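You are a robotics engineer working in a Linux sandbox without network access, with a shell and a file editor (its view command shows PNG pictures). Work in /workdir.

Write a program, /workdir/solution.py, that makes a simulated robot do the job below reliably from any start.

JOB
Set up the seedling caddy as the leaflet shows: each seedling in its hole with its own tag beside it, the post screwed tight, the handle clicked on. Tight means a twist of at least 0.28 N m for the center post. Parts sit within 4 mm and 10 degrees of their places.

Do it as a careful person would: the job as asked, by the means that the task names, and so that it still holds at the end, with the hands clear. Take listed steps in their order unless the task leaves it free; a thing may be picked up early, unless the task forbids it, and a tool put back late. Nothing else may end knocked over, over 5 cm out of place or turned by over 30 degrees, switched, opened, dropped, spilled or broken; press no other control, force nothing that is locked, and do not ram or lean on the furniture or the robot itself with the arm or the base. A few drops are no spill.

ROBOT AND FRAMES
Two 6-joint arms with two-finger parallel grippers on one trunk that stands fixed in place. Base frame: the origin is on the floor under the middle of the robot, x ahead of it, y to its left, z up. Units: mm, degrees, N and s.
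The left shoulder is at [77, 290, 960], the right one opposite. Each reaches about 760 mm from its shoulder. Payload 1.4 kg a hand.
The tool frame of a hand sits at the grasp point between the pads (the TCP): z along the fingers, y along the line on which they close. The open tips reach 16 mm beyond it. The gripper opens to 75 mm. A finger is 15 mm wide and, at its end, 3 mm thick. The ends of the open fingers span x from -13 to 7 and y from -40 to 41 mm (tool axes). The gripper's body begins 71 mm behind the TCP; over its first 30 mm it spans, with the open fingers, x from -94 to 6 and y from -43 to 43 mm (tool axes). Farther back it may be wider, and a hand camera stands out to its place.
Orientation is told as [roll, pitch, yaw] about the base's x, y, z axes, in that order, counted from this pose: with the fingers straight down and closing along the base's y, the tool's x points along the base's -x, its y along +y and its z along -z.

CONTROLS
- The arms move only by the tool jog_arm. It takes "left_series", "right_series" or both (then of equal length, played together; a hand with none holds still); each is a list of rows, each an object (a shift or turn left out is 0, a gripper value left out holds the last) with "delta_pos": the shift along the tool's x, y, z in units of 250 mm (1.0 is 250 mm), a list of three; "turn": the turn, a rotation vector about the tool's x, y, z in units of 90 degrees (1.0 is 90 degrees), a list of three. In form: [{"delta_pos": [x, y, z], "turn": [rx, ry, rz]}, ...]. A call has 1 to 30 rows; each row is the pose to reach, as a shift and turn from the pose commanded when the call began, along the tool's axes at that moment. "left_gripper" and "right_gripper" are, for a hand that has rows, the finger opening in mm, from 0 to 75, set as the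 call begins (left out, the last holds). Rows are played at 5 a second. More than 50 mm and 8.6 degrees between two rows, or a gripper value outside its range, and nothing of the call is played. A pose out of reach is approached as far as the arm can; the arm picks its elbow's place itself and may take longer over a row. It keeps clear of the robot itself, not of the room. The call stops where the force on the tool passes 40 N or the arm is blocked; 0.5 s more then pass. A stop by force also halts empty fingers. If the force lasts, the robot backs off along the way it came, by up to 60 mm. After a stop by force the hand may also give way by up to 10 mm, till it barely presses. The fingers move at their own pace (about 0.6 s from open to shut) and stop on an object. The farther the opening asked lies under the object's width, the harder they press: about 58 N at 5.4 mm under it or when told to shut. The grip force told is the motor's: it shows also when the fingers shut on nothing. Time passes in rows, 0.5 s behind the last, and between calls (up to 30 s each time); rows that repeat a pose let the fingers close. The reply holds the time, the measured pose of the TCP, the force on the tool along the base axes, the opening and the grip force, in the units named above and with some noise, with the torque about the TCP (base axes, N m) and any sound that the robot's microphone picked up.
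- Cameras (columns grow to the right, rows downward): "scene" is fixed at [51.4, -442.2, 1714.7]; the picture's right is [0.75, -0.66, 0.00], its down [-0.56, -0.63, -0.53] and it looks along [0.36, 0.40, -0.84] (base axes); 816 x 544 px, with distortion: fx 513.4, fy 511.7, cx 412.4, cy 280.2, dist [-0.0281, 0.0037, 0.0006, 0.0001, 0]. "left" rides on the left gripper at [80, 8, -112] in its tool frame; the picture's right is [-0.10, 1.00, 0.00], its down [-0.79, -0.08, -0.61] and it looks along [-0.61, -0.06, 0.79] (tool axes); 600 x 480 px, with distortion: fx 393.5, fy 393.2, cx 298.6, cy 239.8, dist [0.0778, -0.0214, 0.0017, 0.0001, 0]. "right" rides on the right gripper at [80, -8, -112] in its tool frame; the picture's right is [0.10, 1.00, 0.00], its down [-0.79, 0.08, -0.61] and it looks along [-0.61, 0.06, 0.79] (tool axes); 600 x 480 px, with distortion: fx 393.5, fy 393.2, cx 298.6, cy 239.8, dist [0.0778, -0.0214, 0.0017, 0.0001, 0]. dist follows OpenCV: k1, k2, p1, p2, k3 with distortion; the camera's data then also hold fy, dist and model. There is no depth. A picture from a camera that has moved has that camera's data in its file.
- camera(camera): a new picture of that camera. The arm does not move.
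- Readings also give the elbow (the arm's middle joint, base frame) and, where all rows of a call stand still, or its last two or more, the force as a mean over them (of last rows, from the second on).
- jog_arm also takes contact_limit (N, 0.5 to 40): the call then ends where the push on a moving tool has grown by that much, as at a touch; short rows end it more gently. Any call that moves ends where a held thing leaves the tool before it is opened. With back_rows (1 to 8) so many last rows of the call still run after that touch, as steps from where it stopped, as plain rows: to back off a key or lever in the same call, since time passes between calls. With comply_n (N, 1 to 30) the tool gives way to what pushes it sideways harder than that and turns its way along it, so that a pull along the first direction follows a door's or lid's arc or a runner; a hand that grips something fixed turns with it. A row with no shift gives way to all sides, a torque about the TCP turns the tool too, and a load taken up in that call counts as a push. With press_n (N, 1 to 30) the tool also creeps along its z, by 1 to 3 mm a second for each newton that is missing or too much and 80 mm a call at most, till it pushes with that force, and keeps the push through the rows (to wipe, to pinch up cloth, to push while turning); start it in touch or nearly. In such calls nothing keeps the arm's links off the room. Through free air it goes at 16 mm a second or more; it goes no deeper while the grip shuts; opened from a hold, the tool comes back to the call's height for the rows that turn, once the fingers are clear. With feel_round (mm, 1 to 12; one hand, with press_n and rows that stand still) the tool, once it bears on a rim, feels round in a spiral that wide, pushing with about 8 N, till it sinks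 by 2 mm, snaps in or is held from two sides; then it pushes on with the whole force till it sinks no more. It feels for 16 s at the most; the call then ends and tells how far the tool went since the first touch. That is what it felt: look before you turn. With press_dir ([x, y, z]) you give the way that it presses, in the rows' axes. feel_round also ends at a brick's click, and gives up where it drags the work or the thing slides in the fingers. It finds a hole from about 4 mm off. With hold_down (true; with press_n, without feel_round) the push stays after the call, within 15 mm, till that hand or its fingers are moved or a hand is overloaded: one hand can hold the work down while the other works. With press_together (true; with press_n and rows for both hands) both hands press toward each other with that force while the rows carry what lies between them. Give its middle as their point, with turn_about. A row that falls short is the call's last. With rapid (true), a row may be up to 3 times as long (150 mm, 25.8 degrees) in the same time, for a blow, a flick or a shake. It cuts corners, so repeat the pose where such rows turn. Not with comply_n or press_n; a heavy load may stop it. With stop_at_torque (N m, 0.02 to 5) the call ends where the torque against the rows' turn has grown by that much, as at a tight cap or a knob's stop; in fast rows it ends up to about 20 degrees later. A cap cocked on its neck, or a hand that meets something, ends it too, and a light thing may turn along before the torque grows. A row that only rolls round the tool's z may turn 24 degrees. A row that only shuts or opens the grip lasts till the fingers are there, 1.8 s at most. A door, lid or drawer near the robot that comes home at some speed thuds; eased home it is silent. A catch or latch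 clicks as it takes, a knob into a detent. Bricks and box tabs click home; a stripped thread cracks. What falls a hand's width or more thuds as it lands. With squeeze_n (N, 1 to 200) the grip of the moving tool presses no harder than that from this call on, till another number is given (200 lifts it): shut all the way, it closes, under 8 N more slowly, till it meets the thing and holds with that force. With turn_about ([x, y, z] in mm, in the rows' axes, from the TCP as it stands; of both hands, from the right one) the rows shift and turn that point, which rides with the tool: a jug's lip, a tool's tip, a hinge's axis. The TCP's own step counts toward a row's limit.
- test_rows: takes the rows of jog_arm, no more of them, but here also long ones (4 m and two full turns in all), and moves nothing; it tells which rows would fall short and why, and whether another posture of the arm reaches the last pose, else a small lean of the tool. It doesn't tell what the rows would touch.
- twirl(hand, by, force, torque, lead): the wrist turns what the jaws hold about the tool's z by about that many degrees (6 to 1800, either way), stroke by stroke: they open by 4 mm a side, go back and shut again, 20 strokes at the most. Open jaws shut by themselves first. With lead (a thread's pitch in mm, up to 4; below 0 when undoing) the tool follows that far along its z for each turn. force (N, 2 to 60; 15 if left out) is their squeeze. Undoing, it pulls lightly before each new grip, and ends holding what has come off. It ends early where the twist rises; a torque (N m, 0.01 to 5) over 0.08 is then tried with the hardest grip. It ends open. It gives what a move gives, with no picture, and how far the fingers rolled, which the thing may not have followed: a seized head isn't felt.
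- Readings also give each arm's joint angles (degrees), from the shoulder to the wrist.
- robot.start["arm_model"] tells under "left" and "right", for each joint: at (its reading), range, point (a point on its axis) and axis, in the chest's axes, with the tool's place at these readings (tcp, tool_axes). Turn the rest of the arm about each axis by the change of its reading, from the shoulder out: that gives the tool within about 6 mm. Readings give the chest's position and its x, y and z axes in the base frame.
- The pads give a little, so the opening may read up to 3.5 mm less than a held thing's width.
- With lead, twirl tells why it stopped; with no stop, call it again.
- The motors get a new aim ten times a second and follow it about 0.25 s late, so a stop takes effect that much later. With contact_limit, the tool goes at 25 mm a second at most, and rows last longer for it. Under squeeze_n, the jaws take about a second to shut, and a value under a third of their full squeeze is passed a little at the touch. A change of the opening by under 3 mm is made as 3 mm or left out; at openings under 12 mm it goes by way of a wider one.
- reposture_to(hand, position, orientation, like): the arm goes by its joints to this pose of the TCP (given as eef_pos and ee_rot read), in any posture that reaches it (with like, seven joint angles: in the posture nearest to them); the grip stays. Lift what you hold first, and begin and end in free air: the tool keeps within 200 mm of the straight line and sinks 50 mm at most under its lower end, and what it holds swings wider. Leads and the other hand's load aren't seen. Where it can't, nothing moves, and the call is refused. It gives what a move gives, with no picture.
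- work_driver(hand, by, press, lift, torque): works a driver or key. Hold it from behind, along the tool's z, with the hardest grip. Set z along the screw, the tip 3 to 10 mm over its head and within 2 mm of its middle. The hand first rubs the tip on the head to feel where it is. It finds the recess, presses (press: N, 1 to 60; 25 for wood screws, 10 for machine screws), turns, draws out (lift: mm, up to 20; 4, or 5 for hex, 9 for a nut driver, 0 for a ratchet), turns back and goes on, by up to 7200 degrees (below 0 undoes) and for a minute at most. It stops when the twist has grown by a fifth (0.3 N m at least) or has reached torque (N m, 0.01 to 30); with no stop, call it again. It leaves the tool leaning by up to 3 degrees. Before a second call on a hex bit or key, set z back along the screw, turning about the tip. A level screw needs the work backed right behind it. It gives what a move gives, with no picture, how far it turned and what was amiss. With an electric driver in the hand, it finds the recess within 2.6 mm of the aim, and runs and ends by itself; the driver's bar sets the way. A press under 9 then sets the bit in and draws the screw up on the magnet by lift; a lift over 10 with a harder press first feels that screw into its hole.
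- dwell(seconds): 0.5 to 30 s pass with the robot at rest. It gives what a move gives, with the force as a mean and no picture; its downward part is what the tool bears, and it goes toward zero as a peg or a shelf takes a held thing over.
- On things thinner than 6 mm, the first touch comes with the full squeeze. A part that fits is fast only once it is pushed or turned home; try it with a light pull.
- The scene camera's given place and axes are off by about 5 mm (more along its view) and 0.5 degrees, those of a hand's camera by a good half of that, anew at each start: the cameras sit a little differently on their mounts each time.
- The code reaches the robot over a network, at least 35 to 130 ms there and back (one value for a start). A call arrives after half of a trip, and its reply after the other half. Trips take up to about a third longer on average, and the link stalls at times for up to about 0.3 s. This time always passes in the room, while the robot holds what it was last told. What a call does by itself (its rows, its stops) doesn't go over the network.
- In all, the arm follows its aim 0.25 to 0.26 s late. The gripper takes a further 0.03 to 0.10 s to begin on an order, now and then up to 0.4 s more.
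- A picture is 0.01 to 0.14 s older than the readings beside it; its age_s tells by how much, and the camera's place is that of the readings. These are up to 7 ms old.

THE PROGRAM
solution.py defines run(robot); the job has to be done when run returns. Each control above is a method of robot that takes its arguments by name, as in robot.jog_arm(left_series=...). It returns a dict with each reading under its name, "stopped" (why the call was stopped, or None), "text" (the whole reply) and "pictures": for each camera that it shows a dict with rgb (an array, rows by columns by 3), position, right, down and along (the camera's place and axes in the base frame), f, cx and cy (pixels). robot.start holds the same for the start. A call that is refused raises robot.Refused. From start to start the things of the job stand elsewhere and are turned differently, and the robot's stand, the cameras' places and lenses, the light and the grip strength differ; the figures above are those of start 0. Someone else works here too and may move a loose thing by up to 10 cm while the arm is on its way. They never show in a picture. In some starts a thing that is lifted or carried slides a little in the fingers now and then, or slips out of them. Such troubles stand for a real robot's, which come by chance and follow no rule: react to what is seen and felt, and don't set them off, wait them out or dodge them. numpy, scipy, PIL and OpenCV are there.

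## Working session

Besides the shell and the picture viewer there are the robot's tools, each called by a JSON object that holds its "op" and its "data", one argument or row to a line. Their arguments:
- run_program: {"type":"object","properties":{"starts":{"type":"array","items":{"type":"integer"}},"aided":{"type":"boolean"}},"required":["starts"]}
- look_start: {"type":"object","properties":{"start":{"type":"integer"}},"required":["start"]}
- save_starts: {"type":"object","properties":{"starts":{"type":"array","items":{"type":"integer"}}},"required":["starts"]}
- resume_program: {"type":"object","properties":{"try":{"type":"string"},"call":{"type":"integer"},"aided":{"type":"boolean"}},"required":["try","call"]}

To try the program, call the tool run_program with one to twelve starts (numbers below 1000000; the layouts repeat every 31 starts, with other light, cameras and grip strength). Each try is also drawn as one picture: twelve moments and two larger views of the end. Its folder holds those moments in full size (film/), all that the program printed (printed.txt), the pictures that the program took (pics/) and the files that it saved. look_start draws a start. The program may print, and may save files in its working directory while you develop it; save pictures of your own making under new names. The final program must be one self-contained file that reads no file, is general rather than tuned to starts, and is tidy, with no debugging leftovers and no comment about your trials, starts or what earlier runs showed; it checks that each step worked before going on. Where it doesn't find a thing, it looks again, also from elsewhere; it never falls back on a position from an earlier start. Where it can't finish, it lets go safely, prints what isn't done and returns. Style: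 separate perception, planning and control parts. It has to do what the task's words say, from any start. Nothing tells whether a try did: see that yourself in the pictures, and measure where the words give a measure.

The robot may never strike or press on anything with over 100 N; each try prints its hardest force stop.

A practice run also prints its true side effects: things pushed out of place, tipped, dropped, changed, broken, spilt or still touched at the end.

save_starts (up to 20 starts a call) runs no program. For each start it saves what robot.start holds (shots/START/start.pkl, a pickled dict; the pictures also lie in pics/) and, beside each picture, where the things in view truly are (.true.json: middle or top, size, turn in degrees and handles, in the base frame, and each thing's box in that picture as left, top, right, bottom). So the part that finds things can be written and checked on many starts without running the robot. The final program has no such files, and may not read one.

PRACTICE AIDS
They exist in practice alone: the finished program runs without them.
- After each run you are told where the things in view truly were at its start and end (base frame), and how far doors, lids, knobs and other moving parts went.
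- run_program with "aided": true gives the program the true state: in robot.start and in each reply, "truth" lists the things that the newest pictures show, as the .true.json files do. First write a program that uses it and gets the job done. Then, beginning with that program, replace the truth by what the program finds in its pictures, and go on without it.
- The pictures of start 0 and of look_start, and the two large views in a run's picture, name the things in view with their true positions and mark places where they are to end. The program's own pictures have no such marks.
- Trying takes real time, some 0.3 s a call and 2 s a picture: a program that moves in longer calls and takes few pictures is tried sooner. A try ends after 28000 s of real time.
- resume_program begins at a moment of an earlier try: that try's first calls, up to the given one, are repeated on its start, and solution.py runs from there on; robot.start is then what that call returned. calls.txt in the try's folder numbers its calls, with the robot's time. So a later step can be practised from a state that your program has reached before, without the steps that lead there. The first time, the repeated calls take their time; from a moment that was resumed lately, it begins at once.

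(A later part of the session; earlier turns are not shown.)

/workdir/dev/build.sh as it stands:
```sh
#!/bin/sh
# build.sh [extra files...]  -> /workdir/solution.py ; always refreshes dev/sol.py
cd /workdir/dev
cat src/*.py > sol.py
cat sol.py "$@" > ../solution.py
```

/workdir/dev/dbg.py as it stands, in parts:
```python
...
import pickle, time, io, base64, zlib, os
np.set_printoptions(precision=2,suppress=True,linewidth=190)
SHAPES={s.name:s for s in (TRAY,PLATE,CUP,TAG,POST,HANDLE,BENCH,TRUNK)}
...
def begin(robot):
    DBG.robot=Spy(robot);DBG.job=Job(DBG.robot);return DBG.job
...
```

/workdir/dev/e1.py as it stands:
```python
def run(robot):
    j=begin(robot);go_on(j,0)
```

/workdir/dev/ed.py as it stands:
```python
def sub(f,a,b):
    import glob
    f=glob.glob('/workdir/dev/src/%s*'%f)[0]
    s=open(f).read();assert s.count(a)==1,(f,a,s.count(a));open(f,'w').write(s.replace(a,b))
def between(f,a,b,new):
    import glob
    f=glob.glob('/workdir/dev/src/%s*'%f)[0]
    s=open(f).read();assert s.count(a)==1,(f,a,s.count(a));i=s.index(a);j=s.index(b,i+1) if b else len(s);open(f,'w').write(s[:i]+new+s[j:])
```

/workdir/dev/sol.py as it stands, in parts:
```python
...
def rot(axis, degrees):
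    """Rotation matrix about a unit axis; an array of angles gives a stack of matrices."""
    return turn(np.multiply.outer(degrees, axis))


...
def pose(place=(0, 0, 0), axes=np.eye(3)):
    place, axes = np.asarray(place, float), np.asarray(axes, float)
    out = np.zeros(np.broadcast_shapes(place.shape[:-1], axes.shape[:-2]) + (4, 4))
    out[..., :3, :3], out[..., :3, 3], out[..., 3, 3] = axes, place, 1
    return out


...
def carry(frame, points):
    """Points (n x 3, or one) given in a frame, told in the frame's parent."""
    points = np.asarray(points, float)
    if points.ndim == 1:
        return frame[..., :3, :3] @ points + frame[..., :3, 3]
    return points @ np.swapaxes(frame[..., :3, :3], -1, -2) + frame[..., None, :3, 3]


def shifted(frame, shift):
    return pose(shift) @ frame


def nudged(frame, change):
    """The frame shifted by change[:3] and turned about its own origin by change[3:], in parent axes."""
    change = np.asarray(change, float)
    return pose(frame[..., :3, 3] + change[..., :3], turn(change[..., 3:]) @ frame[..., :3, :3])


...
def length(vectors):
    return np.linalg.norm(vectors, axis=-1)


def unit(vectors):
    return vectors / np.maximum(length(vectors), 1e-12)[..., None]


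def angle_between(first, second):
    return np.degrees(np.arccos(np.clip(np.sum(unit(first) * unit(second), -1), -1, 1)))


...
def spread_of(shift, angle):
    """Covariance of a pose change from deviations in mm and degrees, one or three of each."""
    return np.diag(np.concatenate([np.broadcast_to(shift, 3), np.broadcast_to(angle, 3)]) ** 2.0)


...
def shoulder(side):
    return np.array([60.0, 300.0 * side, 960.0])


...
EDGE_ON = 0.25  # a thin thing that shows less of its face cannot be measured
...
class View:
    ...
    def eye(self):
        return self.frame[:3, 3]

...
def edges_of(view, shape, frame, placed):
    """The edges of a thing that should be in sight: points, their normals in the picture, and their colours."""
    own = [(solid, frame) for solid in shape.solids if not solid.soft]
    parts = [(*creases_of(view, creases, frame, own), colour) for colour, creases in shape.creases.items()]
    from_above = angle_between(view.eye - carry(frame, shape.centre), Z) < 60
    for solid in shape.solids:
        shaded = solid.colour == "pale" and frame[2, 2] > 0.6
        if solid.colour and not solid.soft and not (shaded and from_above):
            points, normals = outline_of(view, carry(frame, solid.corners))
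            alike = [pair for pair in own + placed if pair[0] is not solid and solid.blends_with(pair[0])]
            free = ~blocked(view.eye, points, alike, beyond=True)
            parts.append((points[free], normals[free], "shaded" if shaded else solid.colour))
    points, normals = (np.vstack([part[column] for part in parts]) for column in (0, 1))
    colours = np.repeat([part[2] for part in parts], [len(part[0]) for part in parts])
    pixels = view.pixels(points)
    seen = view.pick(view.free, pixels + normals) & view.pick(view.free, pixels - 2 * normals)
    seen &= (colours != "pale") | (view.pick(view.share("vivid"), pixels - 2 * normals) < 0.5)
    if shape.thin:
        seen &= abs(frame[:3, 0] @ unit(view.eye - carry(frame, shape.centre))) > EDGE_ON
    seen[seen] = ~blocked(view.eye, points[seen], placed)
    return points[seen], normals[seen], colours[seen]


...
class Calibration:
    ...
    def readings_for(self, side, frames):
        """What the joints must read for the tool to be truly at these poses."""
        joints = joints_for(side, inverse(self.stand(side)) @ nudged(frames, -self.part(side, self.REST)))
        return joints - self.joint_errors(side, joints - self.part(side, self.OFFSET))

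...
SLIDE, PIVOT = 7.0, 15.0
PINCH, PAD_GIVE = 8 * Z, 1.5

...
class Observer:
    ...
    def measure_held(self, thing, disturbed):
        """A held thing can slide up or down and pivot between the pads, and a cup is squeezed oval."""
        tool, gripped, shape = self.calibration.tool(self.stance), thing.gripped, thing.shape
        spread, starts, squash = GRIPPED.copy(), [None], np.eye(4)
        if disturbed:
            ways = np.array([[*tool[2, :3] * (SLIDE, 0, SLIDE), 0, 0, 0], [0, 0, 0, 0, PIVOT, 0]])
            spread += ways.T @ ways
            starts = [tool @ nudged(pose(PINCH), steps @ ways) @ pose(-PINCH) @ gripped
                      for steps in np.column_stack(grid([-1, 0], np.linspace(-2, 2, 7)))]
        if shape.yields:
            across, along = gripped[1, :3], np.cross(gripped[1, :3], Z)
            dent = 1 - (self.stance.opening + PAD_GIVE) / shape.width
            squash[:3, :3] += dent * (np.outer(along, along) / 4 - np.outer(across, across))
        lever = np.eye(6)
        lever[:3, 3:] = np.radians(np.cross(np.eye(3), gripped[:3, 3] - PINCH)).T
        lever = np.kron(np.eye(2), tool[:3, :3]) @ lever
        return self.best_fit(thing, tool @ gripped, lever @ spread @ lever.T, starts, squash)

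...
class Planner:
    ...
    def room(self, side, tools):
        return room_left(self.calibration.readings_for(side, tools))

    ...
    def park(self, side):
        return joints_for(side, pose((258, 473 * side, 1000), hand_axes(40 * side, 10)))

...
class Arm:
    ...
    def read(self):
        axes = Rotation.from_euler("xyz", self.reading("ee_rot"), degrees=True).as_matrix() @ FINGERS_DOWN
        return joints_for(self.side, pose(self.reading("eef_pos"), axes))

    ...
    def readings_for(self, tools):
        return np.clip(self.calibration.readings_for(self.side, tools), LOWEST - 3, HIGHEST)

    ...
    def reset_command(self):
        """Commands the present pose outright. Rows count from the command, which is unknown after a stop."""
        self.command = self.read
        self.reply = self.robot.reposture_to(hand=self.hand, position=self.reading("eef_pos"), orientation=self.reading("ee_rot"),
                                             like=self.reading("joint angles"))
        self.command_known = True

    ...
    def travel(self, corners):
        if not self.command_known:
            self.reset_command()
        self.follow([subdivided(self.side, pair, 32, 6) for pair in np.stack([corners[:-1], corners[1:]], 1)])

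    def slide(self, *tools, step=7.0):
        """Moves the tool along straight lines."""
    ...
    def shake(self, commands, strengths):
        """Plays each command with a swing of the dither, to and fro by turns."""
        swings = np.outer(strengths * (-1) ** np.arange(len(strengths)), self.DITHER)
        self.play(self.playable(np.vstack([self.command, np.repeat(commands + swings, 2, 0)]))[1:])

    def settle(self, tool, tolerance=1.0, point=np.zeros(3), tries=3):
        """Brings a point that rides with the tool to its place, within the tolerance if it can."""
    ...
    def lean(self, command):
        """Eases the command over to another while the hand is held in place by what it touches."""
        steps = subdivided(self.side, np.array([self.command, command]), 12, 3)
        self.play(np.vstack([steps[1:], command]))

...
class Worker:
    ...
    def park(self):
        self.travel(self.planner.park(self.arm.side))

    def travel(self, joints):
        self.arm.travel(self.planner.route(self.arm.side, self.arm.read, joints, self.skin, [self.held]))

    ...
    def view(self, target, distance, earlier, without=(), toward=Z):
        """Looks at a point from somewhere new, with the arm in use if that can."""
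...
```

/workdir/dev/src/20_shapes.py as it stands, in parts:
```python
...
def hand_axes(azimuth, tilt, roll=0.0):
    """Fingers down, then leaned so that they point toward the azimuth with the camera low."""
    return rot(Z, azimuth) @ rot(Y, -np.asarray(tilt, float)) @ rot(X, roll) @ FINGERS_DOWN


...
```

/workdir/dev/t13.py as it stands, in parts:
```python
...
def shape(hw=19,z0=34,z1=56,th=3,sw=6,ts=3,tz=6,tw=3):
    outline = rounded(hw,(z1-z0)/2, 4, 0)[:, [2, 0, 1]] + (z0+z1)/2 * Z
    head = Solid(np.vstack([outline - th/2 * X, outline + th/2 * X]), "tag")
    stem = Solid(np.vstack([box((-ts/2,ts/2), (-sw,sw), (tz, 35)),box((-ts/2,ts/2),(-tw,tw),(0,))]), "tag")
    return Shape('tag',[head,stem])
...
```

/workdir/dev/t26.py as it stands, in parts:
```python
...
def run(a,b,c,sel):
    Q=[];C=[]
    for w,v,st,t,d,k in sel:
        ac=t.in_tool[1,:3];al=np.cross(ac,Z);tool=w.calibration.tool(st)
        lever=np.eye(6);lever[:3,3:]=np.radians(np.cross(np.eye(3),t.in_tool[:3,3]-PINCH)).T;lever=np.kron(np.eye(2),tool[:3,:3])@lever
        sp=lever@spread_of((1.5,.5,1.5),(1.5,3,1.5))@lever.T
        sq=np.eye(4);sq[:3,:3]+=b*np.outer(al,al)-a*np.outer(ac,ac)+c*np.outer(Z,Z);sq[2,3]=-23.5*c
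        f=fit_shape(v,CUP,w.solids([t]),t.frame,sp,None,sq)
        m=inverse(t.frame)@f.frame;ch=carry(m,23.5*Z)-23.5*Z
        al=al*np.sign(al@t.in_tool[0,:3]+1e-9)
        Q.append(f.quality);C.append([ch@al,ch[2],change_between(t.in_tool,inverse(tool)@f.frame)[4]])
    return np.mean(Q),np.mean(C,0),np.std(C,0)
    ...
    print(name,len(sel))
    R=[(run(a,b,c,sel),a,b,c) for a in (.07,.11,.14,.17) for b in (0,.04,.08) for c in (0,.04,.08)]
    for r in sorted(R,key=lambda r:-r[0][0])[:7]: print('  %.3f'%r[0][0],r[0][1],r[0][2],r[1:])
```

```bash
cd /workdir/dev; python3 - <<'E'
s=open('t26.py').read()
s=s.replace("sq=np.eye(4);sq[:3,:3]+=b*np.outer(al,al)-a*np.outer(ac,ac)+c*np.outer(Z,Z);sq[2,3]=-23.5*c","dn=1-(st.opening+a)/50.4;sq=np.eye(4);sq[:3,:3]+=dn*(b*np.outer(al,al)-np.outer(ac,ac)+c*np.outer(Z,Z));sq[2,3]=-23.5*c*dn")
s=s.replace("spread_of((1.5,.5,1.5),(1.5,3,1.5))","GRIPPED").replace("for a in (.07,.11,.14,.17) for b in (0,.04,.08) for c in (0,.04,.08)","for a in (1,2,3,4) for b in (0,.25,.5,.75) for c in (0,.25,.5)").replace("[:14]","[:20]").replace("[:10]","[:18]")
open('t26.py','w').write(s)
E
time python3 t26.py | sed 's/  */ /g'
```

```text
side 20
 0.845 [-1.73 0.59 0.38] [0.97 0.64 0.86] (2, 0.5, 0)
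 0.841 [-1.89 0.42 0.76] [1.17 0.58 0.83] (2, 0.75, 0)
 0.836 [-1.39 0.67 0.11] [0.86 0.62 0.99] (2, 0.25, 0)
 0.832 [-1.1 0.72 -0.15] [0.78 0.59 1.03] (2, 0, 0)
 0.827 [-0.51 0.79 0.09] [0.89 0.65 0.77] (1, 0, 0)
 0.822 [-2.16 0.49 0.15] [1.1 0.69 1.57] (3, 0.75, 0)
 0.813 [-2.83 0.12 -0.15] [1.52 0.97 1.24] (3, 0.5, 0.25)
mid 18
 0.743 [ 0.25 0.14 -0.91] [0.42 0.59 0.82] (2, 0, 0.5)
 0.742 [ 0.22 0.58 -0.32] [0.42 0.6 0.87] (2, 0.25, 0.25)
 0.741 [-0.39 0.48 -0.09] [0.52 0.5 0.87] (4, 0.75, 0.25)
 0.739 [-0.37 0.24 -0.47] [0.53 0.52 0.86] (4, 0.5, 0.5)
 0.737 [-0.07 0.94 -0.39] [0.43 0.68 0.9 ] (2, 0.25, 0)
 0.737 [-0.59 0.47 -0.85] [0.52 0.5 0.85] (4, 0.25, 0.25)
 0.737 [-0.7 0.72 -0.88] [0.49 0.51 0.85] (4, 0.25, 0)
top 15
 0.867 [-0.69 0.2 0.56] [0.6 0.53 1.33] (3, 0.75, 0.5)
 0.866 [-0.9 0.45 0.44] [0.56 0.54 1.3 ] (3, 0.75, 0.25)
 0.866 [-0.9 0.32 -0.51] [0.6 0.5 1.17] (3, 0.5, 0.5)
 0.863 [-1.12 0.55 -0.65] [0.57 0.56 1.17] (3, 0.5, 0.25)
 0.861 [-1.34 0.79 -0.8 ] [0.56 0.59 1.14] (3, 0.5, 0)
 0.860 [-1.4 0.67 -1.86] [0.59 0.56 1.1 ] (3, 0.25, 0.25)
 0.860 [-1.17 0.44 -1.71] [0.6 0.5 1.09] (3, 0.25, 0.5)
real	1m24.368s
user	1m23.272s
sys	0m0.617s
```

```bash
cd /workdir/dev; python3 - <<'E'
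from ed import *
sub('47','PINCH, PAD_GIVE = 8 * Z, 1.5','PINCH, PAD_GIVE = 8 * Z, 2.0')
sub('47','np.outer(along, along) / 4','np.outer(along, along) / 2')
sub('40','''    from_above = angle_between(view.eye - carry(frame, shape.centre), Z) < 60
''','''    to_eye = view.eye - carry(frame, shape.centre)
    from_above = angle_between(to_eye, Z) < 60 and length(to_eye) > 175
''')
sub('40','abs(frame[:3, 0] @ unit(view.eye - carry(frame, shape.centre))) > EDGE_ON','abs(frame[:3, 0] @ unit(to_eye)) > EDGE_ON')
E
./build.sh dbg.py e1.py; time python3 t29.py | sed 's/  */ /g' | grep seedl
```

```text
63 24 mustard seedling [-0.8 -0.5 0.9] prior [-0.4 -0.5 -2. ] tilt 4/10 [(80, 101), (81, 102)]
63 51 collard seedling [ 3.6 -2.6 -0.5] prior [ 1.6 -1.5 -0.8] tilt 2/1 [(131, 148)]
64 34 collard seedling [ 3.8 -2.7 -0.2] prior [ 2.7 -2. -1.6] tilt 2/1 [(120, 131)]
68 39 kohlrabi seedling [ 2.8 2.1 -2.2] prior [0.2 0.5 0.9] tilt 1/0 [(69, 109), (74, 109)]
80 35 kohlrabi seedling [1.1 0.4 0.8] prior [ 1.9 1. -0.9] tilt 4/10 [(90, 97)]
80 41 kohlrabi seedling [ 3.2 2.7 -1. ] prior [1.4 1.5 0.5] tilt 1/1 [(105, 135), (105, 134)]
84 32 kohlrabi seedling [2.3 1. 3.5] prior [1.4 0.7 2. ] tilt 1/1 [(102, 137), (102, 136)]
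84 45 mustard seedling [ 3.5 -0.5 -2.5] prior [ 2.3 0.2 -1.1] tilt 3/1 [(77, 95)]
86 25 mustard seedling [ 6.5 1.2 -2. ] prior [ 2.4 0.6 -1.6] tilt 3/2 [(109, 144), (108, 144)]
86 29 mustard seedling [ 3. -1.9 -2.5] prior [ 1.6 -1. -1.5] tilt 1/0 [(94, 126), (95, 127)]
86 41 kohlrabi seedling [ 9. -1.4 -1.5] prior [8. 0.3 0.3] tilt 80/81 [(59, 95), (60, 95)]
86 42 kohlrabi seedling [10.7 0. 4.1] prior [9.5 1.7 5.8] tilt 81/81 [(54, 97), (56, 95)]
86 45 kohlrabi seedling [ 6.4 -0.4 -5.5] prior [ 4.8 -2.2 0.1] tilt 83/80 [(58, 89), (85, 91)]
92 26 collard seedling [ 2.3 3.4 -1.2] prior [ 1.2 1.8 -1.2] tilt 1/1 [(79, 128), (85, 128)]
seedling 147 rms err 2.94 prior 2.16 tilt 1.06 prior 1.85 median 2.45 1.53 q 0.78 seen 0.97
real	1m32.090s
user	1m31.880s
sys	0m2.721s
```

```bash
cd /workdir/dev; python3 - <<'E'
from ed import *
sub('47','PINCH, PAD_GIVE = 8 * Z, 2.0','PINCH, PAD_GIVE = 8 * Z, 0.8')
sub('47','np.outer(along, along) / 2','np.outer(along, along) / 4')
E
./build.sh dbg.py e1.py; time python3 t29.py | sed 's/  */ /g' | grep seedl
```

```text
69 33 kohlrabi seedling [ 4.1 0.8 -1.2] prior [ 3.5 -1.2 2.5] tilt 78/80 [(73, 102), (78, 100)]
69 44 kohlrabi seedling [1. 0.5 0.4] prior [2.4 0.8 1.9] tilt 75/81 [(74, 105), (78, 104)]
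84 32 kohlrabi seedling [-0.1 0.7 4.9] prior [1.4 0.7 2. ] tilt 1/1 [(85, 138), (97, 144)]
86 41 kohlrabi seedling [8. 0.3 0.3] prior [8. 0.3 0.3] tilt 81/81 [(55, 92), (52, 85)]
86 42 kohlrabi seedling [9.5 1.7 5.8] prior [9.5 1.7 5.8] tilt 81/81 [(53, 93), (54, 87)]
86 45 kohlrabi seedling [ 4.7 -1.8 -0. ] prior [ 4.8 -2.2 0.1] tilt 80/80 [(70, 87)]
92 26 collard seedling [ 2.3 3. -1.3] prior [ 1.2 1.8 -1.2] tilt 0/1 [(86, 129), (87, 129)]
seedling 147 rms err 2.33 prior 2.16 tilt 1.07 prior 1.85 median 1.70 1.53 q 0.76 seen 0.93
real	1m33.696s
user	1m33.943s
sys	0m2.644s
```

```bash
cd /workdir/dev; python3 - <<'E'
s=open('dbg.py').read()
s=s.replace("np.set_printoptions(precision=2","import builtins\ndef print(*a,**k):\n    with open('log.txt','a') as f: builtins.print(*a,file=f)\nnp.set_printoptions(precision=2",1)
open('dbg.py','w').write(s)
E
cat > e4.py <<'E'
def run(robot):
    j=begin(robot);w=j.world;rng=np.random.default_rng(int(robot.start['left_eef_pos'][0]*10))
    for side in (1,-1):
        arm=j.arms[side];arm.reset_command()
        arm.travel(np.array([arm.read,j.planner.park(side)]))
    for side in (1,-1):
        arm=j.arms[side]
        for tilt,r in ((5,380),(25,540),(40,600),(50,625)):
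            az=-20*side;point=np.array([40*np.sin(np.radians(tilt)),0,8+40*np.cos(np.radians(tilt))])*(1,1,1)
            base=pose(shoulder(side)*(1,1,0)+rot(Z,az)@X*r+900*Z,hand_axes(0,tilt))
            while j.planner.room(side,base)<7: base=shifted(base,-5*rot(Z,az)@X)
            print('POSTURE',side,tilt,base[:3,3],arm.readings_for(base))
            arm.travel(np.array([arm.read,arm.readings_for(shifted(base,20*Z))]))
            err=lambda t:carry(arm.tool,point)-carry(t,point)
            for rep in range(4):
              for mode in 'ABC':
                T=shifted(base,np.r_[rng.normal(size=2)*2,0])
                arm.slide(shifted(T,15*Z));arm.slide(T);e0=err(T)
                es=[]
                for k in range(2):
                    arm.settle(T,0.0,point,1);es.append(err(T))
                q0=arm.read;lag0=q0-arm.command
                D=shifted(T,-8*Z)
                if mode=='A': arm.slide(D,step=4.5)
                if mode=='C':
                    q=arm.readings_for(nudged(T,np.outer(np.linspace(0,1,5)[1:],[0,0,-8,0,0,0])))
                    arm.shake(q+arm.droop,np.full(4,0.9))
                if mode=='B':
                    c=arm.command.copy();c[1]=q0[1]+arm.droop[1]+1.0+np.degrees(8/r)
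                    arm.lean(c)
                print(mode,'slide',e0,'settle',*es,'end',err(D),'dq',arm.read-q0,'lag',arm.read-arm.command)
        arm.travel(np.array([arm.read,j.planner.park(side)]))
E
./build.sh dbg.py e4.py
```

```text
(no output)
```

{"op": "run_program", "data": {
  "starts": [1,2],
  "aided": true
}}

```text
start 1: the program ran to its end; ended at 1073 s after 494 calls; force stops 0; side effects: none; picture: runs/031_start1/film.png
truly, at the start (base frame, mm): cup plate middle [594.0, 429.0, 764.0], turned -15.0 degrees; collard seedling middle [599.0, -110.0, 794.0], turned -100.0 degrees; collard tag middle [409.0, -280.0, 778.0], turned -90.0 degrees; kohlrabi seedling middle [473.0, -118.0, 794.0], turned 106.0 degrees; kohlrabi tag middle [359.0, -280.0, 778.0], turned -90.0 degrees; mustard seedling middle [599.0, -195.0, 795.0], turned -88.0 degrees; mustard tag middle [359.0, -110.0, 778.0], turned -90.0 degrees; mustard seedling middle [473.0, -307.0, 795.0], turned 134.0 degrees; mustard tag middle [409.0, -195.0, 778.0], turned -90.0 degrees; collard seedling middle [527.0, -216.0, 794.0], turned -170.0 degrees; collard tag middle [409.0, -110.0, 778.0], turned -90.0 degrees; kohlrabi seedling middle [577.0, -422.0, 764.0], turned 5.0 degrees; kohlrabi tag middle [359.0, -195.0, 778.0], turned -90.0 degrees; center post middle [356.0, 272.0, 762.0], turned -4.0 degrees; carry handle middle [376.0, 344.0, 761.0], turned -178.0 degrees; caddy board middle [494.0, 80.0, 754.0], turned -90.0 degrees
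truly, at the end (base frame, mm): cup plate middle [594.0, 429.0, 764.0], turned -15.0 degrees; collard tag middle [409.0, -280.0, 778.0], turned -90.0 degrees; kohlrabi seedling middle [473.0, -118.0, 794.0], turned 106.0 degrees; kohlrabi tag middle [359.0, -280.0, 778.0], turned -90.0 degrees; mustard seedling middle [599.0, -195.0, 795.0], turned -88.0 degrees; mustard tag middle [359.0, -110.0, 778.0], turned -90.0 degrees; mustard seedling middle [473.0, -307.0, 795.0], turned 134.0 degrees; mustard tag middle [409.0, -195.0, 778.0], turned -90.0 degrees; collard seedling middle [527.0, -216.0, 794.0], turned -170.0 degrees; collard tag middle [409.0, -110.0, 778.0], turned -90.0 degrees; kohlrabi seedling middle [577.0, -422.0, 764.0], turned 5.0 degrees; kohlrabi tag middle [359.0, -195.0, 778.0], turned -90.0 degrees; center post middle [356.0, 272.0, 762.0], turned -4.0 degrees; carry handle middle [376.0, 344.0, 761.0], turned -178.0 degrees

start 2: the program ran to its end; ended at 1097 s after 494 calls; force stops 0; side effects: none; picture: runs/031_start2/film.png
truly, at the start (base frame, mm): cup plate middle [564.0, 384.0, 764.0], turned -90.0 degrees; collard seedling middle [649.0, -111.0, 794.0], turned -100.0 degrees; collard tag middle [459.0, -280.0, 778.0], turned -90.0 degrees; kohlrabi seedling middle [569.0, -93.0, 794.0], turned 113.0 degrees; kohlrabi tag middle [409.0, -280.0, 778.0], turned -90.0 degrees; mustard seedling middle [673.0, -206.0, 795.0], turned -93.0 degrees; mustard tag middle [409.0, -110.0, 778.0], turned -90.0 degrees; mustard seedling middle [568.0, -295.0, 795.0], turned -122.0 degrees; mustard tag middle [459.0, -195.0, 778.0], turned -90.0 degrees; collard seedling middle [510.0, -188.0, 794.0], turned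 27.0 degrees; collard tag middle [459.0, -110.0, 778.0], turned -90.0 degrees; kohlrabi seedling middle [672.0, -314.0, 794.0], turned -126.0 degrees; kohlrabi tag middle [409.0, -195.0, 778.0], turned -90.0 degrees; center post middle [430.0, 304.0, 762.0], turned -77.0 degrees; carry handle middle [349.0, 442.0, 751.0], turned 91.0 degrees; caddy board middle [544.0, 80.0, 754.0], turned -90.0 degrees
truly, at the end (base frame, mm): cup plate middle [564.0, 384.0, 764.0], turned -90.0 degrees; collard seedling middle [597.0, -178.0, 794.0], turned -101.0 degrees; collard tag middle [459.0, -280.0, 778.0], turned -90.0 degrees; kohlrabi seedling middle [569.0, -93.0, 794.0], turned 113.0 degrees; kohlrabi tag middle [409.0, -280.0, 778.0], turned -90.0 degrees; mustard seedling middle [673.0, -206.0, 795.0], turned -93.0 degrees; mustard tag middle [409.0, -110.0, 778.0], turned -90.0 degrees; mustard seedling middle [568.0, -295.0, 795.0], turned -122.0 degrees; mustard tag middle [459.0, -195.0, 778.0], turned -90.0 degrees; collard seedling middle [510.0, -188.0, 794.0], turned 27.0 degrees; collard tag middle [459.0, -110.0, 778.0], turned -90.0 degrees; kohlrabi seedling middle [672.0, -314.0, 794.0], turned -126.0 degrees; kohlrabi tag middle [409.0, -195.0, 778.0], turned -90.0 degrees; center post middle [430.0, 304.0, 762.0], turned -77.0 degrees; carry handle middle [349.0, 442.0, 751.0], turned 91.0 degrees
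```

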